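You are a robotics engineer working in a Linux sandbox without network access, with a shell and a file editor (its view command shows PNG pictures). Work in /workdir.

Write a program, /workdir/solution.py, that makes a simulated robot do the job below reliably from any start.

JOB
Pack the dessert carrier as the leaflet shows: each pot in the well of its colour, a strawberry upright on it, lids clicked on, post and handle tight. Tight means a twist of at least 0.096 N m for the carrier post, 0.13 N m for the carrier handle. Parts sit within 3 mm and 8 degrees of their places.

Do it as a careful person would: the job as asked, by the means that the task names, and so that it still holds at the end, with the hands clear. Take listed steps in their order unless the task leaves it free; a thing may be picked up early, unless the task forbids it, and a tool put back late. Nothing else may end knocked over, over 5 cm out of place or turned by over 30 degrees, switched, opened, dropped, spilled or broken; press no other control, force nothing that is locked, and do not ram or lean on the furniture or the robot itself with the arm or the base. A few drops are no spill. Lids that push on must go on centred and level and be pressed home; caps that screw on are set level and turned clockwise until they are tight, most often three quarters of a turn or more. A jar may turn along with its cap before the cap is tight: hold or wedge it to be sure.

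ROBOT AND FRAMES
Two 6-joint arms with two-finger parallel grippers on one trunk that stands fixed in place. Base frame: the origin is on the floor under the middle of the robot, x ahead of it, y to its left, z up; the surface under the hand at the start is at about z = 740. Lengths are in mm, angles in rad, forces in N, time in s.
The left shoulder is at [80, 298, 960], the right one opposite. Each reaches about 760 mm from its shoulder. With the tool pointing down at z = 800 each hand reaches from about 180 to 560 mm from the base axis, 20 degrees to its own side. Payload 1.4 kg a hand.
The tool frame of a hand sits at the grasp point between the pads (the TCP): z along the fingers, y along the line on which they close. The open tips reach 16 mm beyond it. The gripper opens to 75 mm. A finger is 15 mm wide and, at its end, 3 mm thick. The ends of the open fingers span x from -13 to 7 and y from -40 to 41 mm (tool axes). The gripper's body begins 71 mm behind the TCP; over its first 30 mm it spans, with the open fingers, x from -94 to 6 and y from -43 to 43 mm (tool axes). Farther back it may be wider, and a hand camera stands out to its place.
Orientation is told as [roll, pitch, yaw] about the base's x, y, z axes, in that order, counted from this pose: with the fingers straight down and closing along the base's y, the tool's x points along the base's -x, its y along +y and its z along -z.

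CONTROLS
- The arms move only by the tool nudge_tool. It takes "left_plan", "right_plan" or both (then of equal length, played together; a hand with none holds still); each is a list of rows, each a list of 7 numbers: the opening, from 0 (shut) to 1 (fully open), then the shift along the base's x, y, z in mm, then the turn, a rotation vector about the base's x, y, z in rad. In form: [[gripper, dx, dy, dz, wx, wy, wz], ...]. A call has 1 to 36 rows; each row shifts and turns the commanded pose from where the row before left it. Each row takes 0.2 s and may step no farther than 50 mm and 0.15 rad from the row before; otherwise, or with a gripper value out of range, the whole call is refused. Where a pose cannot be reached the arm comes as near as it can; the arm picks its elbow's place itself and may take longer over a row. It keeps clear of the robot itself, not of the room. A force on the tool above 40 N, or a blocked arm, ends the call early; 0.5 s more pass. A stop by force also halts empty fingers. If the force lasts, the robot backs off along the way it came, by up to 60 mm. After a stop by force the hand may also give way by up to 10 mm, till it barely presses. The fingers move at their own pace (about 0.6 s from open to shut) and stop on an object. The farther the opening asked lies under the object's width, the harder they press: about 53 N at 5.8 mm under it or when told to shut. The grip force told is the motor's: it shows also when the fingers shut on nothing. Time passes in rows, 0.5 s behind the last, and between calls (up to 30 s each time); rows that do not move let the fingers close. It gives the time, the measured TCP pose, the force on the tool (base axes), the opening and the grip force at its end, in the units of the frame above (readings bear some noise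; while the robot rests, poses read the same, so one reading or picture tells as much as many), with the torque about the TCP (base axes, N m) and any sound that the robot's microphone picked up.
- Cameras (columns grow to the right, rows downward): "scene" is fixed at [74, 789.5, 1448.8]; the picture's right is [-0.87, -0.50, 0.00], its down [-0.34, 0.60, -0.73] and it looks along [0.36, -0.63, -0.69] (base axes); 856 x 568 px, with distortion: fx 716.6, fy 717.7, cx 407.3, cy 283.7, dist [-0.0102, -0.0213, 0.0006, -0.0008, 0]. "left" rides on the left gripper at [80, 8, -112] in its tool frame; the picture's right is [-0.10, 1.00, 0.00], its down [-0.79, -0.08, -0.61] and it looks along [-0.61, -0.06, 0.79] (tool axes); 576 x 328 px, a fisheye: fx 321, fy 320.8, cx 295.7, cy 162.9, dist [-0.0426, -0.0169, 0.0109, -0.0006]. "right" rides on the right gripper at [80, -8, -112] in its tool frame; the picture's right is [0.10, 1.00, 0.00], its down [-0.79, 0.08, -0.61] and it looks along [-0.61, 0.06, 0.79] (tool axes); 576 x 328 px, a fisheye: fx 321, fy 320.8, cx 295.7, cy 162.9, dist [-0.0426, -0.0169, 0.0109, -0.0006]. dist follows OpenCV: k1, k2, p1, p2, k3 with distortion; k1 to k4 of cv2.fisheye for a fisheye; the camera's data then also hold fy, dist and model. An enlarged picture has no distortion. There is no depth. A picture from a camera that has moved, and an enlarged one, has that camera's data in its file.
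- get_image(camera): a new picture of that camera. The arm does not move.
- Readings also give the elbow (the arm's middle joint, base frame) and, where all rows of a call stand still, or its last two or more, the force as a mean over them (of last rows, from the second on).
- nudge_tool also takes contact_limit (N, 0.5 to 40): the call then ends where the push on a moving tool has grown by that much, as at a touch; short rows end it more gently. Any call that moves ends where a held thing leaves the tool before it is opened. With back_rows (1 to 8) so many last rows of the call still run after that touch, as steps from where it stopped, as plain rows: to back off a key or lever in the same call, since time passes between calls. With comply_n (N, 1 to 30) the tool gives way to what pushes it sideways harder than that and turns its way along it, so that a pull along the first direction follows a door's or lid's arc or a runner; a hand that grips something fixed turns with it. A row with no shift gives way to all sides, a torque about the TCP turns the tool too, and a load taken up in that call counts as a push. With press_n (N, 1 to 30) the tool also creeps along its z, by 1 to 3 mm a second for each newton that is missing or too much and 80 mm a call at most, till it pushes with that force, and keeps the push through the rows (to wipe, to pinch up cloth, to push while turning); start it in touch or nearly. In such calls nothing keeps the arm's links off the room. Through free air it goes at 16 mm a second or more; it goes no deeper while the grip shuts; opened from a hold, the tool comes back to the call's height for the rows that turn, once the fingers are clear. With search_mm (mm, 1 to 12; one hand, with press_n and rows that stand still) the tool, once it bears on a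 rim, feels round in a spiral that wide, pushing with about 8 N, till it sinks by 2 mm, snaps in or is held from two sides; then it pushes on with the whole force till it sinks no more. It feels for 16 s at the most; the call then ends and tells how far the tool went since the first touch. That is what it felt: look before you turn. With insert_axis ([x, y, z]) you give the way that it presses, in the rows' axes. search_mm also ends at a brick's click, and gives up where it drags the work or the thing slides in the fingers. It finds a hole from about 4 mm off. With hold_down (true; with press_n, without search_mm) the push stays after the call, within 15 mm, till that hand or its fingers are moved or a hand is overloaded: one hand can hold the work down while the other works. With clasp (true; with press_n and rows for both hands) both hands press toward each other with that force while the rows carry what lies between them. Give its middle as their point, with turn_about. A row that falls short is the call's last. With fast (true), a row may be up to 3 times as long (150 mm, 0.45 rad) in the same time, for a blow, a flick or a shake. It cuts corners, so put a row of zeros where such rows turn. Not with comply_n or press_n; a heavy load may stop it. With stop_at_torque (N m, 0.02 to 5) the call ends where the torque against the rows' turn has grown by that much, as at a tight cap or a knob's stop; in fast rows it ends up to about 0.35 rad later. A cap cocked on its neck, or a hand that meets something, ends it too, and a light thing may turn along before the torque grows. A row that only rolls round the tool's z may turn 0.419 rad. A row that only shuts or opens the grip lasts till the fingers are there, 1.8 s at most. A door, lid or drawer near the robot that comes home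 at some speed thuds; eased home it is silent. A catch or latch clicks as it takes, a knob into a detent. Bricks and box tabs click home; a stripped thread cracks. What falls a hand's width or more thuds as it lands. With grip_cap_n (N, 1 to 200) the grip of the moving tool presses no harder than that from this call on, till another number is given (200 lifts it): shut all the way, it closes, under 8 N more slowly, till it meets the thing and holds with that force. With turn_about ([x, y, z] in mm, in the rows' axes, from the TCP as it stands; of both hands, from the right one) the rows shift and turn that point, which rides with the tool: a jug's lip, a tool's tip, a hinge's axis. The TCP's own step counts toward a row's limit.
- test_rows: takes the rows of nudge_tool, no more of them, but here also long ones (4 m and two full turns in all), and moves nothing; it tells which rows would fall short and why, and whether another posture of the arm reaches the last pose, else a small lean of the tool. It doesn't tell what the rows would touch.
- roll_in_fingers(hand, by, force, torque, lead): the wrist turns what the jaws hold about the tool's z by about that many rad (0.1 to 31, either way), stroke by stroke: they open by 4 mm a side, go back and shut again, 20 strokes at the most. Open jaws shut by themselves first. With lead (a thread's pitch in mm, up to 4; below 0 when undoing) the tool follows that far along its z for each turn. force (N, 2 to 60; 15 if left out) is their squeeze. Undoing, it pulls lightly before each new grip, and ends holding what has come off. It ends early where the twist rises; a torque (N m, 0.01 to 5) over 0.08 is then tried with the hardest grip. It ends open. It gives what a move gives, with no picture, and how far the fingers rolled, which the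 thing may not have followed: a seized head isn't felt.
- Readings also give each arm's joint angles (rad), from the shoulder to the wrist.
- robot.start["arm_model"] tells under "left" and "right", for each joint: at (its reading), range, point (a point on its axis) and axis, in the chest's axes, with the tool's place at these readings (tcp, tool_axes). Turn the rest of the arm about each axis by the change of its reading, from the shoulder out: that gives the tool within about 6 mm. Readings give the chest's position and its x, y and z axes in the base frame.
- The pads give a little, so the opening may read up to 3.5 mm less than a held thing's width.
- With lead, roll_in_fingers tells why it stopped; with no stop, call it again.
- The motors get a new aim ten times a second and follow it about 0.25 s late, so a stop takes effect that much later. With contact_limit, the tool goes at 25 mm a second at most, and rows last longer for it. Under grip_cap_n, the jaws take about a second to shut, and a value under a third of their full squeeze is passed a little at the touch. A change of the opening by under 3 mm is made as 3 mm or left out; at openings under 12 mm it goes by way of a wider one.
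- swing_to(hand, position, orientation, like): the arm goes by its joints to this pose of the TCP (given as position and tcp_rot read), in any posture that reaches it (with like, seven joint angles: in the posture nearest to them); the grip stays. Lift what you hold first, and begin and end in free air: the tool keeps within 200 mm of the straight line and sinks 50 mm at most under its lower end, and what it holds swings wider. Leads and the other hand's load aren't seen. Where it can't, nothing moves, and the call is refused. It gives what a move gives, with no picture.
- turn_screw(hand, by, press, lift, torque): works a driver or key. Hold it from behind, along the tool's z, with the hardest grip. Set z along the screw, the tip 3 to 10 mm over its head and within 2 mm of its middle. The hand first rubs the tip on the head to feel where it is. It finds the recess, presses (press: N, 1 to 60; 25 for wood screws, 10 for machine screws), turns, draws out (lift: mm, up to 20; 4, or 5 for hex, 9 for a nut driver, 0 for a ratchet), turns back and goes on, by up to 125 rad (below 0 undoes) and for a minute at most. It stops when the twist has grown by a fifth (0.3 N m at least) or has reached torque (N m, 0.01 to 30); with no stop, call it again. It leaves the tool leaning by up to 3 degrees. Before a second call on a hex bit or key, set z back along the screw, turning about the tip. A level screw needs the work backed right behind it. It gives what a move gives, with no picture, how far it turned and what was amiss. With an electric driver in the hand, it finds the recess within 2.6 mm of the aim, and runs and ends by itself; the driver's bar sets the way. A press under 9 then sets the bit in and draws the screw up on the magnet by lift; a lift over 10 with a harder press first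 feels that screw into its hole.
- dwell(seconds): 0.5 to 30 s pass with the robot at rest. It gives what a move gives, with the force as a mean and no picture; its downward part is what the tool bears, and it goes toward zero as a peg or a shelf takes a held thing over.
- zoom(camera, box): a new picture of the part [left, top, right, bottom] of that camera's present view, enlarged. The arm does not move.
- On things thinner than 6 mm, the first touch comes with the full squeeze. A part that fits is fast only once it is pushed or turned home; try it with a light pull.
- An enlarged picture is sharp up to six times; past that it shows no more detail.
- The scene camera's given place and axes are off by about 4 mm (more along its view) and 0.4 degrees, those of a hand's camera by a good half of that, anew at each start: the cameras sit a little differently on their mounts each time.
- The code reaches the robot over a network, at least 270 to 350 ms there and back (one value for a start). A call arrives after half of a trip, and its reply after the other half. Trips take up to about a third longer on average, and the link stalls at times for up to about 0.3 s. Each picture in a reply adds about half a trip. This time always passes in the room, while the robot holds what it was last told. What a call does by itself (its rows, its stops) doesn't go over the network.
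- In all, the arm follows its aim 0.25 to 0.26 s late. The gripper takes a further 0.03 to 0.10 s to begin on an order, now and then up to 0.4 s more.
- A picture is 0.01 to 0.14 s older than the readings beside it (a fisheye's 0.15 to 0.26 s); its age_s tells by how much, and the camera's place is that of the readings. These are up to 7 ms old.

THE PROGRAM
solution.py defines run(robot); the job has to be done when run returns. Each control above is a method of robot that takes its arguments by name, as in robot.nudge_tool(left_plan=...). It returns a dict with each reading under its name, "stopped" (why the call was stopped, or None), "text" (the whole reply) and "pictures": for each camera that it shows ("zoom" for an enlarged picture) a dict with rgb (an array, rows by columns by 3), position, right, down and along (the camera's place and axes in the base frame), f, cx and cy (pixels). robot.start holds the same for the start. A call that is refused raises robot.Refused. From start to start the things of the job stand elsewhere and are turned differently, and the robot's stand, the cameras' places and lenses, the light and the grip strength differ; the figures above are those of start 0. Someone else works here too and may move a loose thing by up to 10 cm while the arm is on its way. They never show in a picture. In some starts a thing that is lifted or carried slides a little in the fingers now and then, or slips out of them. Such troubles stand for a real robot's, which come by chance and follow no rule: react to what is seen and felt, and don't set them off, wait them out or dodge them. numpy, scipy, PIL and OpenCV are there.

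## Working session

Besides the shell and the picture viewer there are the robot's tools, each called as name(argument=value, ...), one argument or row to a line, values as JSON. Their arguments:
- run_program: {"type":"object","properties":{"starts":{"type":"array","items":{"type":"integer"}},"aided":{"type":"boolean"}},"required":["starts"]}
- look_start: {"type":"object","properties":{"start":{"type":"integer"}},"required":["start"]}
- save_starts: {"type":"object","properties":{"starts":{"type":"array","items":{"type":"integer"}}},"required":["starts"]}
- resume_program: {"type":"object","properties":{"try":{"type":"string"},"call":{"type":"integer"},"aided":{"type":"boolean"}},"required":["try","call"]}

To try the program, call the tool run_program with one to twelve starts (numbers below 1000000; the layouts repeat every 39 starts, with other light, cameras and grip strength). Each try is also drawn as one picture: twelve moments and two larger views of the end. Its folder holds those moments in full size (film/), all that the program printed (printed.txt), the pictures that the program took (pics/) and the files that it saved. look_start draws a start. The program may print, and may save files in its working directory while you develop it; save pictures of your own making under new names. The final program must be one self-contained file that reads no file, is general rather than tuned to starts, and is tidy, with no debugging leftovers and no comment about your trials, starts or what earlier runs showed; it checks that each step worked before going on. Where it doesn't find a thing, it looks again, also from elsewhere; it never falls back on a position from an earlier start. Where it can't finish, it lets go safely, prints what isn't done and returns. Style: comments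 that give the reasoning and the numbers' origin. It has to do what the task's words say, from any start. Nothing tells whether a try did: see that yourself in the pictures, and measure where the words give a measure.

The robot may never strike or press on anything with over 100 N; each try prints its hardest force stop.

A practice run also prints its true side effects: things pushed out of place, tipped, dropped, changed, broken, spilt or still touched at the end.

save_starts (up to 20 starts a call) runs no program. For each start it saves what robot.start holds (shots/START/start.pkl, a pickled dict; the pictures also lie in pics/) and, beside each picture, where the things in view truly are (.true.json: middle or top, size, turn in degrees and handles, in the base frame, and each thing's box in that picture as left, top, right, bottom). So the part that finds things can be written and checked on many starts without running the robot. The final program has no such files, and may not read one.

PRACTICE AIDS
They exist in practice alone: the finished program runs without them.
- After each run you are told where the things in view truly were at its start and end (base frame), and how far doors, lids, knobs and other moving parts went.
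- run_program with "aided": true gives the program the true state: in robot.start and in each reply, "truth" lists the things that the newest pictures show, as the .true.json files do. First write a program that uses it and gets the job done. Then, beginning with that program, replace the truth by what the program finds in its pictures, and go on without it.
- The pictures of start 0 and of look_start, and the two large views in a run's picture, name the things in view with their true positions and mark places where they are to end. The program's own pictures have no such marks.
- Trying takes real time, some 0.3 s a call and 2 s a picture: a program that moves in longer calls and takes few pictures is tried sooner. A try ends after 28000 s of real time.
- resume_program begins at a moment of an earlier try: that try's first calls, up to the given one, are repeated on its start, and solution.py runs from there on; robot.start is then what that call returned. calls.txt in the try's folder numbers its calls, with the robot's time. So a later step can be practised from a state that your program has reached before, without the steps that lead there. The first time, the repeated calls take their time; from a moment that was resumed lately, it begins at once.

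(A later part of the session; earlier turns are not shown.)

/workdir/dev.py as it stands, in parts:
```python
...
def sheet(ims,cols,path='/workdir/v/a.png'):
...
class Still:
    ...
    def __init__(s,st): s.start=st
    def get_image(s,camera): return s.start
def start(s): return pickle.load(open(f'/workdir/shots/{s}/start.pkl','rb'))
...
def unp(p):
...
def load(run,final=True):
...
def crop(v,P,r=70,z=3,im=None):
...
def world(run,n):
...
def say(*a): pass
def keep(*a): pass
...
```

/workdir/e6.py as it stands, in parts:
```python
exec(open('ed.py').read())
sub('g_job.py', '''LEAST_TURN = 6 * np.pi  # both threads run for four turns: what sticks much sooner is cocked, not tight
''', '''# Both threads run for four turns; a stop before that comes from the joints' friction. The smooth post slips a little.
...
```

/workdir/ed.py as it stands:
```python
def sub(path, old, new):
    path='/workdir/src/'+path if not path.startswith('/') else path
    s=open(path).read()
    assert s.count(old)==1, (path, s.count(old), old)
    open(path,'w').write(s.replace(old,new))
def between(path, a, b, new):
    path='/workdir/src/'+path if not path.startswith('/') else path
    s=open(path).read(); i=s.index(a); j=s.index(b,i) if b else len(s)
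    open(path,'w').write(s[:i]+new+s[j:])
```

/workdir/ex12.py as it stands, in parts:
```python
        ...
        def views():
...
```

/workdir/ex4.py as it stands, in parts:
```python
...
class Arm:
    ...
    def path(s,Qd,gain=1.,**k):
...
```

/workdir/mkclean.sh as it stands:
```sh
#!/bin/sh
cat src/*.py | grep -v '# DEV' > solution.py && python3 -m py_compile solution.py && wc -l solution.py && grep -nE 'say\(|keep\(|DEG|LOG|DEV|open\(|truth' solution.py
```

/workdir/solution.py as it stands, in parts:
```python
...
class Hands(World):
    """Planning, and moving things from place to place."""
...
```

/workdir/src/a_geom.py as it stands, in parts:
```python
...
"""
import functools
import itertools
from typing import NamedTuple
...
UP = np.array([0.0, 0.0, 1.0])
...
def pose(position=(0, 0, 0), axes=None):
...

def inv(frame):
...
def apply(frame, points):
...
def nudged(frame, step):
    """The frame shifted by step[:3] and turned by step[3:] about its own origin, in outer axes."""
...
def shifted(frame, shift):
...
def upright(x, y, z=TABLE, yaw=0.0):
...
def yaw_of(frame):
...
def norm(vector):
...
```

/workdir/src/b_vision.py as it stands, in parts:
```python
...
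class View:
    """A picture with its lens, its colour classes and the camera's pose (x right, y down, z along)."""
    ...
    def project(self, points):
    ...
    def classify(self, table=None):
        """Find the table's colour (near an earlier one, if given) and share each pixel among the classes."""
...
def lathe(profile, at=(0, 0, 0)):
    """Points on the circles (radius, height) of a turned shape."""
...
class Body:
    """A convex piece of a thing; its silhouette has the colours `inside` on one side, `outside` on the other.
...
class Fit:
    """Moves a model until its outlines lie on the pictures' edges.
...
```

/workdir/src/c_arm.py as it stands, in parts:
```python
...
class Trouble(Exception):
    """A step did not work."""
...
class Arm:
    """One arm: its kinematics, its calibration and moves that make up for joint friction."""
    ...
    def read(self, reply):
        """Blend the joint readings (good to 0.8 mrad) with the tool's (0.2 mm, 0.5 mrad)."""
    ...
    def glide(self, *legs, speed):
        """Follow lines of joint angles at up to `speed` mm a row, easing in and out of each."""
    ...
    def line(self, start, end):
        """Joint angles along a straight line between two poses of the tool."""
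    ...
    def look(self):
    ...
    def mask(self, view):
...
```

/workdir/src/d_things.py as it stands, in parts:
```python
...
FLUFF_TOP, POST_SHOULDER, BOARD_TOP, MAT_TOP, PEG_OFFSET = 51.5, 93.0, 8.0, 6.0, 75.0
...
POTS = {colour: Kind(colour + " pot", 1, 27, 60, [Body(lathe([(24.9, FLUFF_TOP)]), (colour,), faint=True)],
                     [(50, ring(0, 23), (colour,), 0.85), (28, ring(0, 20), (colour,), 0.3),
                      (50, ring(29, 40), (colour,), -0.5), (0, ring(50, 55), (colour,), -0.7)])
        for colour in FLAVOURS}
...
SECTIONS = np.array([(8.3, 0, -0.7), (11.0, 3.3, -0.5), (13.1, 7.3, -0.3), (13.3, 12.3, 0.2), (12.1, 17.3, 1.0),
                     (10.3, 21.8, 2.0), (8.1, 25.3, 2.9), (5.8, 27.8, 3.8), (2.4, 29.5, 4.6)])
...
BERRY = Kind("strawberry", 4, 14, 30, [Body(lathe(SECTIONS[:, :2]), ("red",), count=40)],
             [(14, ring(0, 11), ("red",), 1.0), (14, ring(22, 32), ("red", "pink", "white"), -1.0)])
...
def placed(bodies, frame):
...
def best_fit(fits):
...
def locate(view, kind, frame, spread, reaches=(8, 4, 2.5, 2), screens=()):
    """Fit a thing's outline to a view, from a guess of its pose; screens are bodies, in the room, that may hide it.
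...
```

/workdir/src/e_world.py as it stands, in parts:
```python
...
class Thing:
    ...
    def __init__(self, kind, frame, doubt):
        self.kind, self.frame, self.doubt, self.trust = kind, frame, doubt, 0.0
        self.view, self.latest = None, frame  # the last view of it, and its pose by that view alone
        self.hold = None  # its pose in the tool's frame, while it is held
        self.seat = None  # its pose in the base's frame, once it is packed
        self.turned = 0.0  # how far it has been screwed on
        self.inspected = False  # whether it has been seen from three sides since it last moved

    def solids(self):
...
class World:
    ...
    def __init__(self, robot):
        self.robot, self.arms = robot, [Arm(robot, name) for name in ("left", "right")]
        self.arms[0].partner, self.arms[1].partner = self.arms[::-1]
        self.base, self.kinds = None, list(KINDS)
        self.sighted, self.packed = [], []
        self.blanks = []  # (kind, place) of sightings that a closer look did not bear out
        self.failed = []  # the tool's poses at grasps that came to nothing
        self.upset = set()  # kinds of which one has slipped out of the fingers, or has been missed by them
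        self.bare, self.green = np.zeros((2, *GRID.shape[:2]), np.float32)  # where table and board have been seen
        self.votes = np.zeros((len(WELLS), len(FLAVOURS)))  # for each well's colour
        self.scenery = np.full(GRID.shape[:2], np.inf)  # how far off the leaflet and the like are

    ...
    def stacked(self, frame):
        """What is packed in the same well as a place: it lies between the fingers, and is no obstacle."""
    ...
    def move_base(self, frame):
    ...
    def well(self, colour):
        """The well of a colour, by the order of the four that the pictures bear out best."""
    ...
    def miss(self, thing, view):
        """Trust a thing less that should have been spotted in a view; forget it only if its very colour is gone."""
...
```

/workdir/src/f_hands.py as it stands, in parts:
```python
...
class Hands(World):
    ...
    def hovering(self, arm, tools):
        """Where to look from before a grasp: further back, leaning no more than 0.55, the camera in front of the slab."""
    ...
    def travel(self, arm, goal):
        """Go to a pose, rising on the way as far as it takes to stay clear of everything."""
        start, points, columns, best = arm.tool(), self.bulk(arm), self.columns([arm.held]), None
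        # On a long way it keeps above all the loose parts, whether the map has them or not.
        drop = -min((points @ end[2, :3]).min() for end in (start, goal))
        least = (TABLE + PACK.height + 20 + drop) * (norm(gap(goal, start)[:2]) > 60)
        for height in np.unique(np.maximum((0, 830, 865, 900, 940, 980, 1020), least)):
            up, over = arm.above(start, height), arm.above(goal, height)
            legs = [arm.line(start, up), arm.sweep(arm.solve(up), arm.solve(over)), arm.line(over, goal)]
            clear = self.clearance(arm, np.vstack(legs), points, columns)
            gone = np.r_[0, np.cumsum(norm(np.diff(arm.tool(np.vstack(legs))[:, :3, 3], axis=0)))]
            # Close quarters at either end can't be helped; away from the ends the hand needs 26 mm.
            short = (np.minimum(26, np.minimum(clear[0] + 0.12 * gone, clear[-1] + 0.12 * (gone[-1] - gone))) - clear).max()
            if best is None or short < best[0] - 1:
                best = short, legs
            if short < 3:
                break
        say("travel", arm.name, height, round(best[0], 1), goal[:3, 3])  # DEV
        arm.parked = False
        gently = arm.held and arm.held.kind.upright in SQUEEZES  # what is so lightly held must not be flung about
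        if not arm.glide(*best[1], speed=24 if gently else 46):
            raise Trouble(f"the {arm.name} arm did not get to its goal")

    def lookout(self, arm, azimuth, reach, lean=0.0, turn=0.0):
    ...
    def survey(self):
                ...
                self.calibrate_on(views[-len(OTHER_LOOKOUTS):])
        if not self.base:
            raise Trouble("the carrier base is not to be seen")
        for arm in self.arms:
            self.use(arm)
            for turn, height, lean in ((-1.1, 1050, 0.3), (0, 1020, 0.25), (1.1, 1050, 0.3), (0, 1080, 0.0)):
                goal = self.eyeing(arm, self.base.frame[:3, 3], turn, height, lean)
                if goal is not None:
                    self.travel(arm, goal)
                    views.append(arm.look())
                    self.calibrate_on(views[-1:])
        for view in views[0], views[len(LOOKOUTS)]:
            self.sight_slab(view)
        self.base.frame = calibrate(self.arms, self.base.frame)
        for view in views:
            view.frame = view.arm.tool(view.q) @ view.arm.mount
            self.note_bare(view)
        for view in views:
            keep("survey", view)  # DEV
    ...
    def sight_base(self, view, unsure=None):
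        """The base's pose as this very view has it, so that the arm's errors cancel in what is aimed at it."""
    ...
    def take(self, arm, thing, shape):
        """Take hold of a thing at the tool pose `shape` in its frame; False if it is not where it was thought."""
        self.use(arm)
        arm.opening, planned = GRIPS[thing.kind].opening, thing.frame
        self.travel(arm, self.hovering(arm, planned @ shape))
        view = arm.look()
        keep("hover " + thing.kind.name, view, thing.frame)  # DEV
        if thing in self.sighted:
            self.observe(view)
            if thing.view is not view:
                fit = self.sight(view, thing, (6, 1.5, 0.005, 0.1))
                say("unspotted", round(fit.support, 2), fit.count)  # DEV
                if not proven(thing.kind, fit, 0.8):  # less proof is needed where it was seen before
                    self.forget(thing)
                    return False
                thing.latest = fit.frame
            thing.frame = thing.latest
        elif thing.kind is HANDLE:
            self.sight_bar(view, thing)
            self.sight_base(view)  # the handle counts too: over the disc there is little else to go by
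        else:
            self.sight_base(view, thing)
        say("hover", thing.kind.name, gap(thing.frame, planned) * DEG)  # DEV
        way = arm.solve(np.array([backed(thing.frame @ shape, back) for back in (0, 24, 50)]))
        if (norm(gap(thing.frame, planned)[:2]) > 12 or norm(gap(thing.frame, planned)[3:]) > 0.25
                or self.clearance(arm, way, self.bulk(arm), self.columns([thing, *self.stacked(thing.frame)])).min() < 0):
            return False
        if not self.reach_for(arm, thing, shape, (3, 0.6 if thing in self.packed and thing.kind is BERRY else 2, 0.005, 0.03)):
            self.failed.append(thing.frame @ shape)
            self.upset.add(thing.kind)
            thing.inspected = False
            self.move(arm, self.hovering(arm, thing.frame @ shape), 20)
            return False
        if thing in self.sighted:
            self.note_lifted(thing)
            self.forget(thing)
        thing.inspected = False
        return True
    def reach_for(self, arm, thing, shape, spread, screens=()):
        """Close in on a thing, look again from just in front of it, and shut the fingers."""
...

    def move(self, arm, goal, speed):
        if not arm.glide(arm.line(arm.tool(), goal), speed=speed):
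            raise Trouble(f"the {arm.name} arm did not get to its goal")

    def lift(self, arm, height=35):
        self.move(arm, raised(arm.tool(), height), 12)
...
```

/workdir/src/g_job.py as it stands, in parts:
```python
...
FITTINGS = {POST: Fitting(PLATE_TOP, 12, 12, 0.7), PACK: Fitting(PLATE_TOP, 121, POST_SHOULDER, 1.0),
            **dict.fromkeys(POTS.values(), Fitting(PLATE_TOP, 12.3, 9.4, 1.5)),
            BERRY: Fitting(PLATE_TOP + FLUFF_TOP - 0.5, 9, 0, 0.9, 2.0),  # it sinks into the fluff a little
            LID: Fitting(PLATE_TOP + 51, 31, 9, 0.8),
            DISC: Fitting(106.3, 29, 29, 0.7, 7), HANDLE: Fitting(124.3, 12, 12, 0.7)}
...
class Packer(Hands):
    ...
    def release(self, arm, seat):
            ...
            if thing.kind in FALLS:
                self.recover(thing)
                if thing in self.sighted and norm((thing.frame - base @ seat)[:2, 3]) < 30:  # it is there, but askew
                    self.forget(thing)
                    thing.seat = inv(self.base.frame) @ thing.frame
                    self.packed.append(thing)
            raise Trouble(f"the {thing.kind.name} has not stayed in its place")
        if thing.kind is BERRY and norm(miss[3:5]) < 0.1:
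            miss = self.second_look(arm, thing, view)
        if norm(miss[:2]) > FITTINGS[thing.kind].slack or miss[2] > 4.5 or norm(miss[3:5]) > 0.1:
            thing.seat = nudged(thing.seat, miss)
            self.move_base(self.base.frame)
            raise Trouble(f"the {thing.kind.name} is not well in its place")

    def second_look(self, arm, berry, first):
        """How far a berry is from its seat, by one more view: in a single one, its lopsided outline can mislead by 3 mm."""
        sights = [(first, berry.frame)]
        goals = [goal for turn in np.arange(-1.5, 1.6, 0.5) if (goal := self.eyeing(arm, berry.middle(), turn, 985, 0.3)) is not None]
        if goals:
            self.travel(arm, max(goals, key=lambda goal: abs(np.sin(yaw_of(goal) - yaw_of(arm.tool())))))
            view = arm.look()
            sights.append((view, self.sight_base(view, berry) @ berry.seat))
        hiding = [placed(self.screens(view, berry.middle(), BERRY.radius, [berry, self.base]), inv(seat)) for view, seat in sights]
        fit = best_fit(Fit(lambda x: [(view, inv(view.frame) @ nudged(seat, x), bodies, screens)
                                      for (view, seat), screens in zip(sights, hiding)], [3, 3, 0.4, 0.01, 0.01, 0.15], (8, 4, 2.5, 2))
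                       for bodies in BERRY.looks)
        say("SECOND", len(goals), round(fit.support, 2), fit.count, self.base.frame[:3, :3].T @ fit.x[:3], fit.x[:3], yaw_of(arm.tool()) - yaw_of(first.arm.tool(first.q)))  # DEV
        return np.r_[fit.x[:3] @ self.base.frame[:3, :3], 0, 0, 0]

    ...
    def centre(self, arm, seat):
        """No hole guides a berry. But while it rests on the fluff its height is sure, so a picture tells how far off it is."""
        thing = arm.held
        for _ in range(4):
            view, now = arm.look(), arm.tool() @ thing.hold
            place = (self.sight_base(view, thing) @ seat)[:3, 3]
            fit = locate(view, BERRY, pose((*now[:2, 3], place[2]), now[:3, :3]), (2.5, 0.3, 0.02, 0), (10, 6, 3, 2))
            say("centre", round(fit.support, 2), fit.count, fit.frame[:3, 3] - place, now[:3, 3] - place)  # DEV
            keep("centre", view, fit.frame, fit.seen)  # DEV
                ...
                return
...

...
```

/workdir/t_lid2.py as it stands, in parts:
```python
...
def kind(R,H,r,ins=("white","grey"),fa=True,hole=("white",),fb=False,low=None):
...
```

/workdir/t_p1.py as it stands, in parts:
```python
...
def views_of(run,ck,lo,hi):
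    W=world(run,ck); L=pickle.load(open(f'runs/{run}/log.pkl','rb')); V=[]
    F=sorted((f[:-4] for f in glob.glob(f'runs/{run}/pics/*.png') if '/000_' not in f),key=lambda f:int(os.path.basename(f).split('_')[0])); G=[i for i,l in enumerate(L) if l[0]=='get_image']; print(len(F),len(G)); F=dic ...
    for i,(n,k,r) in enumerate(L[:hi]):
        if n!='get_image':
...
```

View /workdir/runs/052_start370/film.png

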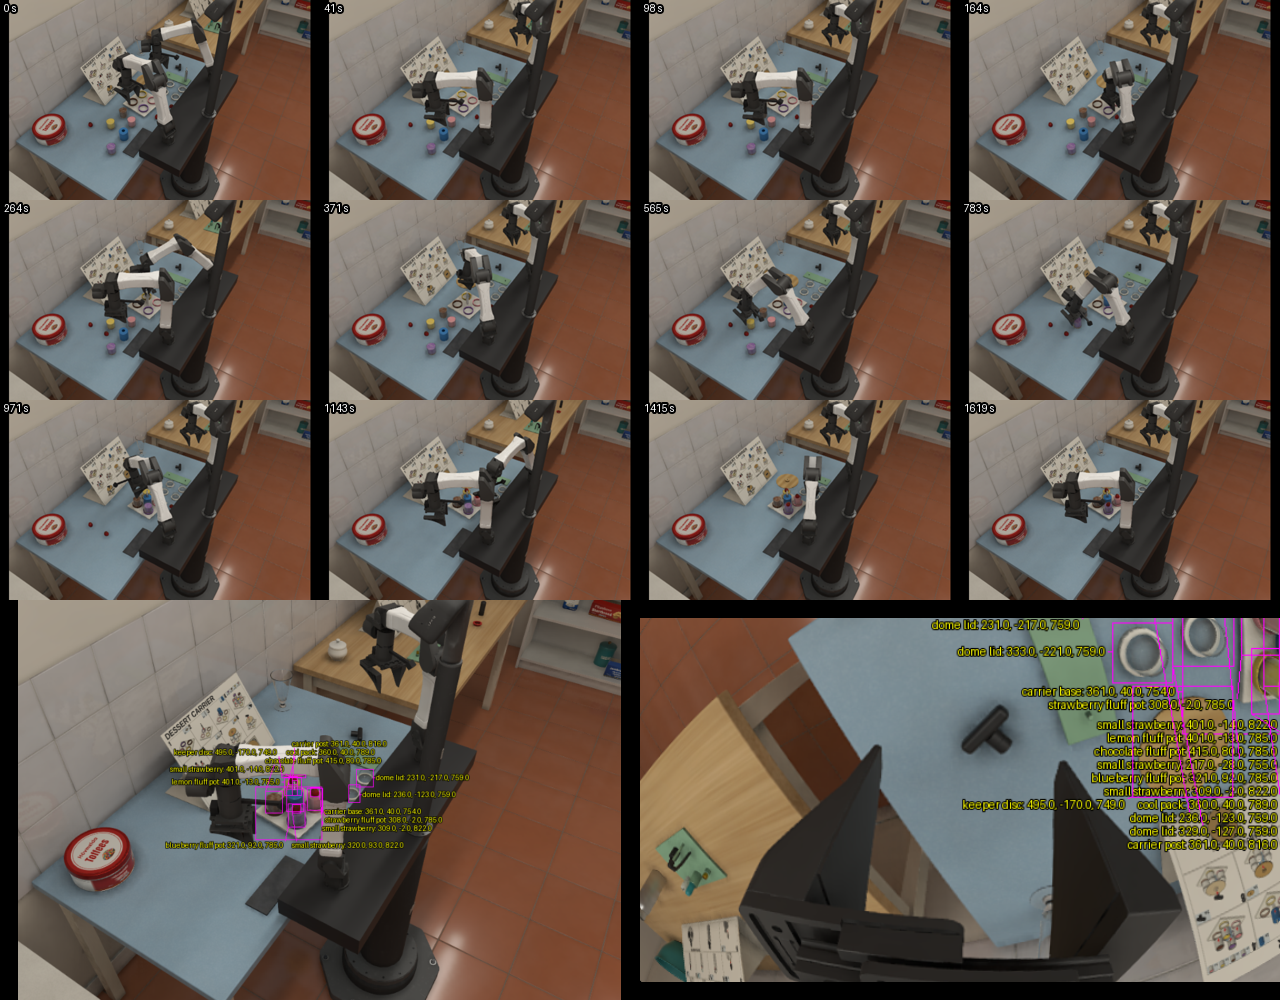

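```bash
cd /workdir && sed -n 160,300p src/c_arm.py; for f in $(ls runs/052_start370/pics/*.json | sort -t/ -k4 -n | tail -4); do echo $f; python3 -c "
import json;p=json.load(open('$f'));print(p['position'],p['along'],p['down'])"; done; grep -h -E "SHORT" runs/0[345]*/dev.txt | cut -c1-260 | sed 's/^[0-9]* //' | sort | uniq -c | sort -rn | head -8
```

```text
    def send(self, commands, still=2, **options):
        """Command a series of joint angles, one to a row; False if the robot stopped early."""
        # Rows are steps, so a pose that the robot can't take would leave all the later ones astray.
        commands, rows = self.inside(np.array(commands)), []
        if abs(np.diff(np.vstack([self.command, commands]), axis=0)).max() > 0.8:
            raise Trouble(f"the {self.name} arm can't go that way")
        for frame in self.forward(commands):
            step = gap(frame, self.aimed)
            for parts in range(int(max(norm(step[:3]) / 49.5, norm(step[3:]) / 0.149)) + 1, 0, -1):
                # The robot rounds each shift to 0.1 mm, which adds up over many rows unless the rest is carried on.
                step = gap(frame, self.aimed) / parts
                rows.append(np.r_[step[:3].round(1), step[3:].round(4)])
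                self.aimed = nudged(self.aimed, rows[-1])
        rows = [[self.opening / OPEN, *map(float, row)] for row in rows + [np.zeros(6)] * still]
        self.command = commands[-1]
        for first in range(0, len(rows), 36):
            self.read(self.robot.nudge_tool(**{self.name + "_plan": rows[first:first + 36]}, **options))
            if self.reply["stopped"] or "short by" in self.reply["text"]:
                self.resync()
                self.partner.resync()
                return False
        return True

    def resync(self):
        """After a stop the robot's commanded poses, of both hands, are unknown: give it a known one, where the arm is."""
        reply = self.reply
        self.command, self.way, self.bias = self.q.copy(), np.zeros(6), np.zeros(6)
        frame = self.aimed = self.forward(self.q)
        angles = Rotation.from_matrix(frame[:3, :3] @ DOWN_AXES).as_euler("xyz")
        try:
            self.read(self.robot.swing_to(hand=self.name, position=frame[:3, 3].tolist(), orientation=angles.tolist(),
                                          like=list(reply[self.name + "_joint angles"])))
        except self.robot.Refused:
            pass
        self.reply = reply

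    # -- friction

    def lag_terms(self, q, way):
        load = self.loads(q)
        return np.stack([np.ones(6), load, way, way * abs(load)], -1)

    def lag(self, q, way):
        return (self.lag_terms(q, way) * self.lag_model).sum(1)

    def learn_lag(self, moved):
        """Refit the friction of the joints that have just slid to rest in free air."""
        terms = self.lag_terms(self.q, self.way)
        for k in np.flatnonzero(moved):
            lag = self.command[k] - self.q[k]
            if abs(lag - terms[k] @ self.lag_model[k]) < 0.025:
                self.lags[k] = self.lags[k][-40:] + [np.r_[terms[k] * LAG_SPREAD[k], lag - terms[k] @ LAG_GUESS[k]]]
                data = np.array(self.lags[k]) / 0.003
                change = np.linalg.solve(data[:, :4].T @ data[:, :4] + np.eye(4), data[:, :4].T @ data[:, 4])
                self.lag_model[k] = LAG_GUESS[k] + change * LAG_SPREAD[k]

    def follow(self, path, free=True, extra=0.0, **options):
        """Go through joint angles, each joint's command leading it by its friction, plus `extra`."""
        commands, reached, slid, bias = [], self.q.copy(), np.zeros(6), self.bias
        for q, more in zip(path, np.broadcast_to(extra, np.shape(path))):
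            moves = abs(q - reached) > 5e-4
            way = np.where(moves, np.sign(q - reached), self.way)
            slid = np.where(way == self.way, slid, 0) + abs(q - reached) * moves
            # A joint that goes on the way it came keeps, for a while, the lag that it was seen to have.
            bias = np.where(way == self.way, bias, 0) * np.exp(-abs(q - reached) / 0.3)
            self.way, reached = way, np.where(moves, q, reached)
            # A joint that is to stay is commanded to the middle of its friction, where it sticks best.
            commands.append(reached + self.lag(reached, way * (slid > 0)) + bias * (slid > 0) + more)
        before = self.q
        done = self.send(np.array(commands), **options)
        self.bias = bias * done
        if done:  # each link has been dragged along from where its joint last turned back
            self.q = (reached - self.way * slid).clip(self.motors - PLAY, self.motors + PLAY)
        if done and free and abs(self.command - self.q - self.lag(self.q, self.way)).max() > 0.09:
            say("ASTRAY", self.name, self.q, (self.command - self.q) * 1e3)  # DEV
            self.resync()
        elif done and free:
            self.learn_lag(slid > 0.012)
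            seen = (self.command - self.q - self.lag(self.q, self.way)).clip(-0.02, 0.02)
            # Half of a slid joint's lag beyond the model is chance; that of a stuck joint is all real.
            stuck = abs(self.q - before) < 0.0015
            self.bias = np.where(slid > 0, np.where(stuck, np.where(seen * self.way > 0, seen, bias), (seen + bias) / 2), bias)
        return done

    def glide(self, *legs, speed):
        """Follow lines of joint angles at up to `speed` mm a row, easing in and out of each."""
        steps = [self.q]
        for leg in legs:
            path = np.vstack([steps[-1], leg])
            frames = self.forward(path)
            turn = Rotation.from_matrix(frames[1:, :3, :3] @ frames[:-1, :3, :3].transpose(0, 2, 1)).magnitude()
            rows = np.r_[0, np.cumsum(np.maximum(norm(np.diff(frames[:, :3, 3], axis=0)) / speed, turn / 0.135) + 1e-9)]
            count = np.arange(int(rows[-1]) + 3 if rows[-1] > 0.01 else 1)
            marks = np.cumsum(np.minimum(np.minimum((count + 1) / 2, (len(count) - count) ** 1.5 / 6), 1))
            steps += list(np.stack([np.interp(marks * rows[-1] / marks[-1], rows, angle) for angle in path.T], 1))
        return self.follow(np.array(steps[1:]))

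    # -- moves

    def line(self, start, end):
        """Joint angles along a straight line between two poses of the tool."""
        step = gap(end, start)
        shares = np.linspace(0, 1, int(max(norm(step[:3]) / 8, norm(step[3:]) / 0.05)) + 2)[1:]
        return self.inside(self.solve(np.array([nudged(start, share * step) for share in shares])))

    def sweep(self, start, end):
        """Joint angles from one posture to another, with the hand kept level in between."""
        shares = np.linspace(0, 1, int(abs(end - start).max() / 0.04) + 2)[1:, None]
        path = start + shares * (end - start)
        axes = self.forward(path)[:, :3, :3]
        up = np.einsum("nij,nj->ni", axes, (1 - shares) * self.forward(start)[2, :3] + shares * axes[-1, 2])
        axes = Rotation.from_rotvec(np.cross(up / norm(up)[:, None], UP)).as_matrix() @ axes
        pitch, swing, roll = self.wrist_angles(self.side * path[:, YAW], axes)
        path[:, PITCH:] = np.c_[pitch - path[:, SHOULDER] - path[:, ELBOW], swing, roll]
        return self.inside(path)

    def above(self, frame, height):
        """The pose raised to a height, and drawn in or pushed out until it is within reach."""
        if height <= frame[2, 3]:
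            return frame
        out = (frame[:3, 3] - self.root) * [1, 1, 0]
        shifts = [UP * (height - frame[2, 3]) * rise + out / norm(out) * reach
                  for rise in (1, 0.7, 0.4) for reach in sorted(range(-160, 100, 10), key=abs)]
        frames = np.array([shifted(frame, shift) for shift in shifts] + [frame])
        return frames[np.argmax(np.r_[self.room(self.solve(frames))[:-1] > 0, True])]

    def nearest(self, target, point=(0, 0, 0), tilt=0.02, height=0.3):
        """Joint angles that bring a point of the tool to its place at the target pose, moving few joints.

        The wrist's joints stop more exactly than the great ones, so they do the work as long as the
        tool's attitude stays within `tilt` and the point's height within `height`.
        """
        goal, weight = target @ pose(point), np.array([1, 1, 0.3 / height, 5, 5, 5])
        for joints in ([PITCH, SWING], [PITCH, SWING, ROLL], [SHOULDER, PITCH, SWING], [SHOULDER, PITCH, SWING, ROLL],
                       [YAW, SHOULDER, PITCH, SWING, ROLL], [SHOULDER, ELBOW, PITCH, SWING, ROLL]):
            q = self.q.copy()
            for _ in range(3):
                miss = gap(goal, self.tool(q) @ pose(point))
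                q[joints] += np.linalg.lstsq(self.slopes(q, point)[:, joints] * weight[:, None], miss * weight, rcond=None)[0]
            miss = gap(goal, self.tool(q) @ pose(point))
runs/052_start370/pics/746_right.json
[183.9, -180.0, 1126.1] [0.4428, 0.4877, -0.7523] [0.5087, 0.5543, 0.6587]
runs/052_start370/pics/748_right.json
[251.2, -313.8, 1128.9] [0.0915, 0.6259, -0.7745] [0.044, 0.7744, 0.6312]
runs/052_start370/pics/752_left.json
[155.0, 26.4, 941.1] [0.3464, -0.562, -0.7511] [0.4852, -0.5779, 0.6561]
runs/052_start370/pics/754_left.json
[157.7, 27.7, 895.8] [0.3557, -0.5589, -0.749] [0.488, -0.5724, 0.6589]
      1 SHORT pproached as far as the arm can: row 8 (row 8: joint 4 at its end (1 is at the shoulder); short by 7.0 mm and 0.07 rad)
      1 SHORT pproached as far as the arm can: row 1 (row 1: joint 4 at its end (1 is at the shoulder); short by 11.0 mm and 0.035 rad
      1 SHORT h, approached as far as the arm can: row 19 (row 19: the arm would meet the robot's body; short by 23.0 mm and 0.035 rad
      1 SHORT h, approached as far as the arm can: row 13 (row 13: the arm would meet the robot's body; short by 37.0 mm and 0.07 rad)
      1 SHORT h, approached as far as the arm can: row 13 (row 13: the arm would meet the robot's body; short by 14.0 mm and 0.017 rad
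      1 SHORT h, approached as far as the arm can: row 13 (row 13: the arm would meet the robot's body; short by 12.0 mm and 0.017 rad
      1 SHORT each, approached as far as the arm can: row 21 (row 21: the arm would meet the other arm; short by 4.0 mm and 0.017 rad)
```

```bash
cd /workdir && cat > t_p7.py <<'E'
exec(open('dev.py').read())
run='052_start373'; P=np.array([402.,-90,815]); ims=[]; N=[]
F=sorted((f[:-4] for f in glob.glob(f'runs/{run}/pics/*.png') if '/000_' not in f),key=lambda f:int(os.path.basename(f).split('_')[0]))
G=[int(l.split()[0]) for l in open(f'runs/{run}/calls.txt') if 'get_image' in l]
for f,n in zip(F,G):
    p=json.load(open(f+'.json')); fr=pose(p['position'],np.array([p['right'],p['down'],p['along']]).T)
    if not 440<n<800 or norm(fr[:3,3]-P)>260: continue
    p['rgb']=cv2.imread(f+'.png')[...,::-1].copy(); v=View(p,fr); u=v.project(P)
    if not (20<u[1]<260 and 190<u[0]<400): continue
    a=crop(v,P,75,1); cv2.putText(a,str(n),(3,14),0,.5,(0,0,255),2); ims.append(a); N.append(n)
print(N); sheet(ims[:54],9)
E
python3 t_p7.py
```

```text
[442, 446, 448, 562, 579, 581]
```

View /workdir/v/a.png

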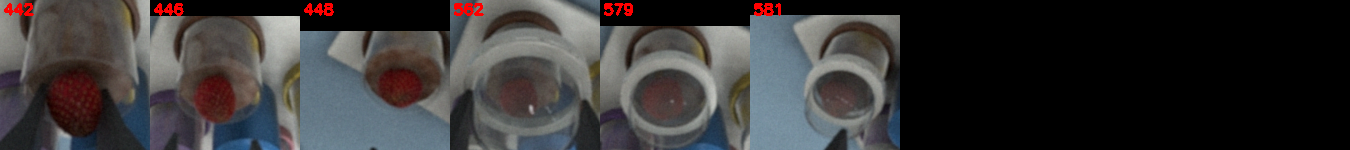

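```bash
cd /workdir && sed -e 's/440<n<800/425<n<450/' -e 's/crop(v,P,75,1)/big(v,1)/' -e 's/sheet(ims\[:54\],9)/sheet(ims[-6:],2)/' -e 's/if not (20<u\[1\]<260 and 190<u\[0\]<400): continue/pass/' t_p7.py > t_p8.py && python3 t_p8.py; sed -n 425,452p runs/052_start373/calls.txt | awk '{printf "%s:%s ", $1, substr($4,1,1)}'
```

```text
[427, 429, 437, 442, 446, 448]
425:g 426:n 427:g 428:n 429:g 430:n 431:n 432:n 433:n 434:n 435:n 436:n 437:g 438:n 439:n 440:n 441:n 442:g 443:n 444:n 445:n 446:g 447:n 448:g 449:n 450:g 451:n 452:g 
```

View /workdir/v/a.png

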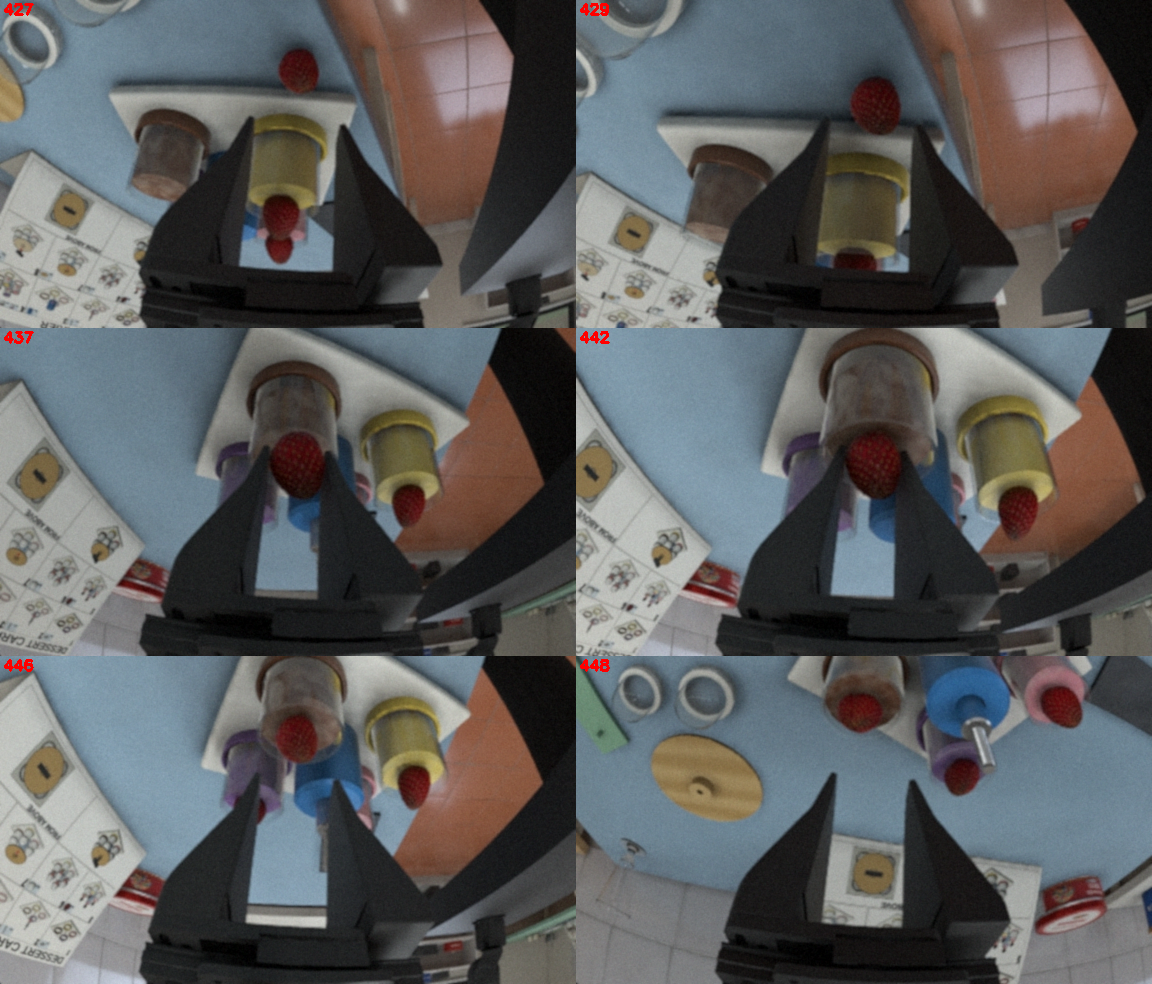

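```bash
cd /workdir && cat > t_p9.py <<'E'
import glob,pickle,re,numpy as np
np.set_printoptions(precision=1,suppress=True,linewidth=160)
R=[]
for run in sorted(glob.glob('runs/050_*')+glob.glob('runs/049_*')):
    L=pickle.load(open(run+'/log.pkl','rb')); lines=open(run+'/dev.txt').read().split('\n')
    def find(n,name,near,step=-1):
        for l in (L[:n+1][::-1] if step<0 else L[n:]):
            for t in l[2].get('truth') or []:
                if name in t['name'] and (near is None or np.linalg.norm(np.array(t['centre'][:2])-near)<12): return t
    for i,l in enumerate(lines):
        w=l.split()
        if len(w)>1 and w[1]=='SECOND':
            n=int(w[0]); m=np.array(re.findall(r'\[([^\]]*)\]',l)[1].split(),float)[:2]; ok='TROUBLE' not in lines[i+1]
            ch=[x for x in lines[:i] if ' CHECK straw' in x][-1]; nc=int(ch.split()[0])
            pl=[x for x in lines[:i] if ' plan straw' in x][-1]; n0=int(pl.split()[0])
            def tops(k):
                for l in L[:k+1][::-1]:
                    yield from [np.array(t['centre'][:2]) for t in l[2].get('truth') or [] if 'small straw' in t['name'] and 818<t['centre'][2]<826]
            cen=[x for x in lines[:i] if ' centre ' in x][-1]
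            tool=np.array(next(l[2] for l in L[:int(cen.split()[0])][::-1] if 'left_position' in l[2] and l[0]!='get_image')[('left' if L[nc][1].get('camera')=='left' else 'right')+'_position'][:2])
            b=np.array(find(n,'small straw',tool+0)['centre'][:2]) if find(n,'small straw',tool) else min(list(tops(n))[:8],key=lambda p:np.linalg.norm(p-tool))
            if np.linalg.norm(b-tool)>35: continue
            pot=np.array(find(n,'fluff pot',b)['centre'][:2]); B=find(n,'carrier base',None); a=np.radians(B['yaw'])+np.pi/4+np.arange(4)*np.pi/2
            wells=np.array(B['centre'][:2])+66.96*np.c_[np.cos(a),np.sin(a)]; well=wells[np.linalg.norm(wells-b,axis=1).argmin()]
            be=np.array(find(len(L),'small straw',b)['centre'][:2]); pe=np.array(find(len(L),'fluff pot',b)['centre'][:2])
            R.append([*m,*(b-pot),*(b-well),*(be-pe),ok,'brown' in ' '.join(x for x in lines[i:] if 'CKPT' in x)[:45]])
R=np.array(R,float); n=np.linalg.norm; ok=R[:,8]>0
print(len(R),'rejected',(~ok).sum()); print('err vs pot',(R[:,:2]-R[:,2:4]).std(0),'vs well',(R[:,:2]-R[:,4:6]).std(0),'later move',(R[ok,6:8]-R[ok,2:4]).std(0))
print('slope',(R[:,:2]*R[:,4:6]).sum()/(R[:,:2]**2).sum(),(R[:,:2]*R[:,2:4]).sum()/(R[:,:2]**2).sum())
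print('measured',np.sort(n(R[:,:2],axis=1)))
for r in R[np.argsort(-np.maximum(n(R[:,2:4],axis=1),n(R[:,6:8],axis=1)))][:16]: print(r[:2],r[2:4],r[4:6],r[6:8],r[8:])
E
python3 t_p9.py
```

```text
78 rejected 3
err vs pot [0.8 0.7] vs well [0.8 0.9] later move [0.9 0.9]
slope 0.9018336235543181 0.8169749089308384
measured [0.1 0.1 0.2 0.2 0.2 0.3 0.3 0.3 0.3 0.4 0.4 0.4 0.4 0.4 0.4 0.5 0.5 0.5 0.5 0.5 0.5 0.5 0.5 0.6 0.6 0.6 0.6 0.7 0.7 0.7 0.7 0.7 0.7 0.7 0.7 0.8 0.8 0.8 0.8
 0.8 0.8 0.8 0.8 0.8 0.8 0.8 0.8 0.9 0.9 0.9 0.9 0.9 0.9 0.9 0.9 1.  1.  1.  1.  1.  1.1 1.2 1.2 1.2 1.2 1.3 1.4 1.4 1.4 1.4 1.5 1.5 1.5 1.6 1.9 2.5 2.5 2.7]
[-0.2 -0.7] [ 3. -2.] [ 2.  -2.3] [0. 0.] [1. 0.]
[-0.  -0.8] [ 1. -3.] [ 0.9 -2.6] [0. 0.] [1. 0.]
[ 2.2 -1.6] [ 3. -1.] [ 2.5 -0.7] [ 0. -1.] [0. 0.]
[-0.9  0.4] [ 2. -2.] [ 1.8 -3.2] [0. 1.] [1. 0.]
[ 1. -0.] [1. 1.] [0.7 0.3] [2. 1.] [1. 1.]
[ 0.7 -0.5] [ 2. -1.] [ 1.5 -1.2] [ 2. -1.] [1. 0.]
[ 0.9 -1.2] [ 1. -1.] [ 0.9 -1.5] [ 2. -1.] [1. 0.]
[-1.2 -0.3] [-1. -2.] [-1.2 -0.2] [-1. -2.] [1. 1.]
[1.3 0.4] [ 2. -1.] [0.5 0.2] [1. 0.] [1. 0.]
[ 0.3 -0.5] [ 1. -2.] [ 1.8 -1.2] [ 1. -2.] [1. 0.]
[0.  0.4] [-1.  0.] [-0.2  0.8] [ 2. -1.] [1. 0.]
[0.7 2.4] [1. 2.] [0.5 1.8] [1. 1.] [0. 0.]
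[ 0.7 -0.3] [ 2. -1.] [ 1.8 -0.8] [ 2. -1.] [1. 0.]
[ 0.6 -0. ] [2. 0.] [ 1.2 -0.5] [2. 0.] [1. 0.]
[0.9 0.1] [2. 0.] [1.  0.3] [ 1. -1.] [1. 0.]
[1.2 0. ] [1. 1.] [0.2 1.5] [2. 0.] [1. 0.]
```

```bash
cd /workdir && cat > e8.py <<'E'
exec(open('ed.py').read())
import re
s=open('src/c_arm.py').read()+open('src/a_geom.py').read(); print(re.findall(r'class \w+\((?:Exception|Trouble)\):\n.*\n',s+open('src/e_world.py').read()+open('src/f_hands.py').read()))
E
python3 e8.py; grep -n "class OutOfReach" -B4 -A3 src/*.py; cat > t_q1.py <<'E'
exec(open('dev.py').read())
import re
from multiprocessing import Pool
def pair(sights,mode):
    S=[]
    for v,base,packed,seat in sights:
        pot=[(k,s) for k,s in packed if 'pot' in k and norm((s-seat)[:2,3])<20][0]; K=POTS[pot[0].split()[0]]; place=base@seat
        if mode:
            f=locate(v,K,base@pot[1],(1.5,0.3,0.003,0),(4,2.5,2),placed([Body(lathe(SECTIONS[:,:2])*[1.12,1.12,1.05])],place))
            if f.support>0.5: place=shifted(place,f.x[:3]*mode)
        S.append((v,place))
    return best_fit(Fit(lambda x:[(v,inv(v.frame)@nudged(s,x),b,[]) for v,s in S],[3,3,.4,.01,.01,.15],(8,4,2.5,2)) for b in BERRY.looks).x[:2]
def one(run):
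    L=pickle.load(open(f'runs/{run}/log.pkl','rb')); st=L[0][2]; K=[k for k in unp(f'runs/{run}/keep.pkl') if k[0]!='truth']; out=[]
    def view(k):
        tag,h,p,q,w,M,e,tab=k[:8]; a=Arm(Still(st),h); a.mount=M; a.errors=e; v=View(p,a.tool(q)@M); v.arm,v.q,v.opening=a,q,w; a.mask(v); return v.classify(tab)
    sec=[int(l.split()[0]) for l in open(f'runs/{run}/dev.txt') if ' SECOND ' in l]
    for i,k in enumerate(K):
        if 'check straw' in k[0] and i+1<len(K) and K[i+1][0].endswith(' base') and int(K[i+1][0].split()[0]) in sec:
            a,b=K[i-1],K[i+1]; seat=a[9][-1][1]; n=int(b[0].split()[0]); P=(a[8]@seat)[:2,3]
            T=L[n][2].get('truth') or []; T0=L[int(a[0].split()[0])][2].get('truth') or []
            g=lambda nm:[np.array(t['centre'][:2]) for t in T+T0 if nm in t['name'] and norm(np.array(t['centre'][:2])-P)<20]
            if not g('small straw') or not g('fluff pot'): continue
            S=[(view(x),x[8],x[9],seat) for x in(a,b)]
            out.append([*(g('small straw')[0]-g('fluff pot')[0]),*pair(S,0),*pair(S,1)])
    return out
runs=[r[5:] for r in sorted(glob.glob('runs/050_*')+glob.glob('runs/049_*'))]
with Pool(2) as p: R=np.array(sum(p.map(one,runs),[]))
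print(len(R)); 
for j in(2,4): e=R[:,j:j+2]-R[:,:2]; print(e.mean(0),e.std(0),np.sort(norm(e))[-8:])
e=(R[:,2:4]+R[:,4:6])/2-R[:,:2]; print(e.std(0))
print(R[norm(R[:,:2])>1.9])
E
time python3 t_q1.py
```

```text
['class Trouble(Exception):\n    """A step did not work."""\n', 'class OutOfReach(Trouble):\n    """There is no way to take hold of a thing."""\n']
src/c_arm.py-24-class Trouble(Exception):
src/c_arm.py-25-    """A step did not work."""
src/c_arm.py-26-
src/c_arm.py-27-
src/c_arm.py:28:class OutOfReach(Trouble):
src/c_arm.py-29-    """There is no way to take hold of a thing."""
src/c_arm.py-30-
src/c_arm.py-31-
78
[-0.2   0.14] [0.56 0.65] [1.44 1.46 1.55 1.57 1.67 1.69 1.71 1.73]
[-0.13  0.03] [0.48 0.55] [1.13 1.16 1.21 1.22 1.31 1.38 1.48 1.66]
[0.5  0.58]
[[-1.   -2.   -1.21 -0.28 -1.25 -0.55]
 [ 2.    0.    0.59 -0.02  0.81  0.55]
 [ 2.   -1.    0.66 -0.47  0.92 -0.44]
 [ 2.    0.    0.87  0.14  0.87  0.23]
 [ 1.   -2.    0.26 -0.48  0.59 -1.56]
 [ 1.    2.    0.68  2.44  0.82  2.02]
 [ 2.   -1.    1.31  0.41  1.74 -0.08]
 [ 0.    2.   -0.14  1.54  0.09  1.52]
 [ 2.   -1.    1.55 -1.14  1.21 -1.2 ]
 [ 2.   -1.    2.5  -0.38  2.45 -0.51]
 [ 3.   -1.    2.17 -1.56  2.52 -1.9 ]
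 [ 2.   -1.    0.74 -0.26  1.05 -0.77]]
real	0m33.187s
user	0m59.279s
sys	0m2.002s
```

```bash
cd /workdir && cp -r src src_bak52 && cat > e8.py <<'E'
exec(open('ed.py').read())
sub('a_geom.py','import functools\n','import contextlib\nimport functools\n')
sub('c_arm.py','''class OutOfReach(Trouble):''','''class FellShort(Trouble):
    """The robot has kept an arm short of its goal, with nothing touched: it gives its own body a wide berth."""


class OutOfReach(Trouble):''')
sub('f_hands.py','''        if not arm.glide(*best[1], speed=24 if gently else 46):
            raise Trouble(f"the {arm.name} arm did not get to its goal")
''','''        self.drive(arm, best[1], 24 if gently else 46)

    def move(self, arm, goal, speed):
        self.drive(arm, [arm.line(arm.tool(), goal)], speed)

    @staticmethod
    def drive(arm, legs, speed):
        if not arm.glide(*legs, speed=speed):
            raise (Trouble if arm.reply["stopped"] else FellShort)(f"the {arm.name} arm did not get to its goal")

    def look_from(self, arm, goal):
        """A view from a pose, or from as near to it as the arm may come."""
        with contextlib.suppress(FellShort):
            self.travel(arm, goal)
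        return arm.look()
''')
sub('f_hands.py','''    def move(self, arm, goal, speed):
        if not arm.glide(arm.line(arm.tool(), goal), speed=speed):
            raise Trouble(f"the {arm.name} arm did not get to its goal")

''','')
sub('f_hands.py','''                    self.travel(arm, goal)
                    views.append(arm.look())
''','''                    views.append(self.look_from(arm, goal))
''')
sub('f_hands.py','''            self.travel(arm, goal)
            views.append(arm.look())
            keep("inspect''','''            views.append(self.look_from(arm, goal))
            keep("inspect''')
sub('f_hands.py','''        self.travel(arm, self.hovering(arm, planned @ shape))
        view = arm.look()
''','''        try:
            self.travel(arm, self.hovering(arm, planned @ shape))
        except FellShort:
            self.failed += [planned @ shape] * 3
            return False
        view = arm.look()
''')
sub('f_hands.py','''        if not self.reach_for(arm, thing, shape, (3, 0.6 if thing in self.packed and thing.kind is BERRY else 2, 0.005, 0.03)):
            self.failed.append(thing.frame @ shape)
''','''        try:
            taken = self.reach_for(arm, thing, shape, (3, 0.6 if thing in self.packed and thing.kind is BERRY else 2, 0.005, 0.03))
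        except FellShort:
            self.failed += [thing.frame @ shape] * 2
            taken = False
        if not taken:
            self.failed.append(thing.frame @ shape)
''')
sub('e_world.py','''        self.failed = []  # the tool's poses at grasps that came to nothing
''','''        self.failed = []  # the tool's poses at grasps that came to nothing; those that the robot barred count thrice
''')
sub('e_world.py','''        self.turned = 0.0  # how far it has been screwed on
''','''        self.turned = 0.0  # how far it has been screwed on
        self.seatings = 0  # how often it has been put on its seat
''')
sub('g_job.py','''            miss = self.second_look(arm, thing, view)
        if norm(miss[:2]) > FITTINGS[thing.kind].slack or miss[2] > 4.5 or norm(miss[3:5]) > 0.1:
''','''            miss = self.second_look(arm, thing, view, base)
        thing.seatings += 1
        # The lid may yet jog a berry by a millimetre, so one that is only just within its slack is set once more.
        slack = FITTINGS[thing.kind].slack - 0.4 * (thing.kind is BERRY and thing.seatings == 1)
        if norm(miss[:2]) > slack or miss[2] > 4.5 or norm(miss[3:5]) > 0.1:
''')
sub('g_job.py','''    def second_look(self, arm, berry, first):
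''','''    def on_pot(self, view, base, seat):
        """A berry's place as a view has it: on the middle of its pot, which has nearly a millimetre's play in its well."""
        pot = next(one for one in self.stacked(base @ seat) if one.kind in POTS.values())
        screens = self.screens(view, apply(pot.frame, UP * FLUFF_TOP), pot.kind.radius, [pot, self.base])
        fit = locate(view, pot.kind, base @ pot.seat, (1.5, 0.3, 0.003, 0), (4, 2.5, 2), screens)
        say("onpot", round(fit.support, 2), fit.count, fit.x[:3])  # DEV
        return shifted(base @ seat, fit.x[:3] * (fit.support > 0.5 and fit.count >= 15))

    def second_look(self, arm, berry, first, base):
''')
sub('g_job.py','''        sights = [(first, berry.frame)]
''','''        sights = [(first, self.on_pot(first, base, berry.seat))]
''')
sub('g_job.py','''            self.travel(arm, max(goals, key=lambda goal: abs(np.sin(yaw_of(goal) - yaw_of(arm.tool())))))
            view = arm.look()
            sights.append((view, self.sight_base(view, berry) @ berry.seat))
''','''            view = self.look_from(arm, max(goals, key=lambda goal: abs(np.sin(yaw_of(goal) - yaw_of(arm.tool())))))
            sights.append((view, self.on_pot(view, self.sight_base(view, berry), berry.seat)))
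''')
sub('g_job.py','''            place = (self.sight_base(view, thing) @ seat)[:3, 3]
''','''            place = self.on_pot(view, self.sight_base(view, thing), seat)[:3, 3]
''')
E
python3 e8.py && cat > t_q2.py <<'E'
exec(open('dev.py').read())
from multiprocessing import Pool
def one(run):
    K=[k for k in unp(f'runs/{run}/keep.pkl') if k[0]!='truth']; out=[]; cks=sorted(int(f.split('_')[-1][:-4]) for f in glob.glob(f'runs/{run}/ck_*.pkl'))
    sec=[int(l.split()[0]) for l in open(f'runs/{run}/dev.txt') if ' SECOND ' in l]; N=lambda k:int(k[0].split()[0])
    for i,k in enumerate(K):
        if 'check straw' in k[0] and i+1<len(K) and K[i+1][0].endswith(' base') and N(K[i+1]) in sec and N(K[i+1]) in cks and 'centre' in K[i-2][0]:
            W=world(run,N(K[i+1])); berry=W.packed[-1]; row=[]
            for j in(i-3,i-1,i+1):
                tag,h,p,q,w,M,e,tab=K[j][:8]; a=W.arms[h=='right']; v=View(p,a.tool(q)@M); v.arm,v.q,v.opening=a,q,w; a.mask(v); v.classify(tab)
                base=K[j][8]; W.move_base(upright(*base[:2,3],yaw=yaw_of(base))); S=[]; globals()['say']=lambda *x:S.append(x)
                if j==i-3: W.packed.remove(berry); berry.hold=K[j][10][1]; a.held=berry
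                P=W.on_pot(v,base,berry.seat); row+=[S[-1][1],S[-1][2],*(P-base@berry.seat)[:2,3]]
                if j==i-3: W.packed.append(berry); a.held=None
            out.append(row)
    return out
runs=[r[5:] for r in sorted(glob.glob('runs/050_*'))]
with Pool(2) as p: R=np.array(sum(p.map(one,runs),[]))
print(len(R),R.mean(0),R.min(0),R.max(0),sep='\n'); print('centre-check',(R[:,2:4]-R[:,6:8]).std(0),'check-second',(R[:,10:12]-R[:,6:8]).std(0),'check',R[:,6:8].std(0))
E
time python3 t_q2.py
```

```text
36
[ 0.69 24.89 -0.08  0.02  0.73 32.17 -0.05  0.02  0.75 33.19 -0.07  0.08]
[ 0.45 10.   -0.87 -0.47  0.53 18.   -0.86 -0.74  0.42 19.   -0.71 -0.72]
[ 0.95 38.    0.7   0.72  0.87 39.    0.56  1.11  0.93 41.    0.57  0.71]
centre-check [0.33 0.24] check-second [0.4  0.33] check [0.37 0.34]
real	0m4.563s
user	0m6.646s
sys	0m1.221s
```

```bash
cd /workdir && ./mkclean.sh; python3 - <<'E'
import solution as s, numpy as np, ast, builtins
# undefined names
src=open('solution.py').read(); t=ast.parse(src); names={n.id for n in ast.walk(t) if isinstance(n,ast.Name) and isinstance(n.ctx,ast.Load)}
bound={n.id for n in ast.walk(t) if isinstance(n,ast.Name) and not isinstance(n.ctx,ast.Load)}|{a.arg for a in ast.walk(t) if isinstance(a,ast.arg)}|{n.name for n in ast.walk(t) if isinstance(n,(ast.FunctionDef,ast.ClassDef,ast.ExceptHandler))}|set(dir(s))|set(dir(builtins))
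print('undefined',names-bound)
attrs={n.attr for n in ast.walk(t) if isinstance(n,ast.Attribute) and isinstance(n.value,ast.Name) and n.value.id=='self' and isinstance(n.ctx,ast.Load)}
have={n.attr for n in ast.walk(t) if isinstance(n,ast.Attribute) and isinstance(n.ctx,ast.Store)}|{n.name for n in ast.walk(t) if isinstance(n,ast.FunctionDef)}
print('attrs',attrs-have)
class A:
    name='left'; reply={'stopped':None}
    def glide(s,*l,speed): print(len(l),speed); return False
try: s.Hands.drive(A(),[1,2,3],4)
except s.FellShort as e: print('short',e)
E
diff sol_052.py solution.py | grep '^[<>]' | cut -c1-160 | grep -c .; grep -n "self.reply" solution.py | head
```

```text
2560 solution.py
undefined set()
attrs set()
3 4
short the left arm did not get to its goal
73
545:        self.reply, self.snapped = reply, self.snapped or "snap" in str(reply.get("heard"))
564:            if self.reply["stopped"] or "short by" in self.reply["text"]:
572:        reply = self.reply
581:        self.reply = reply
```

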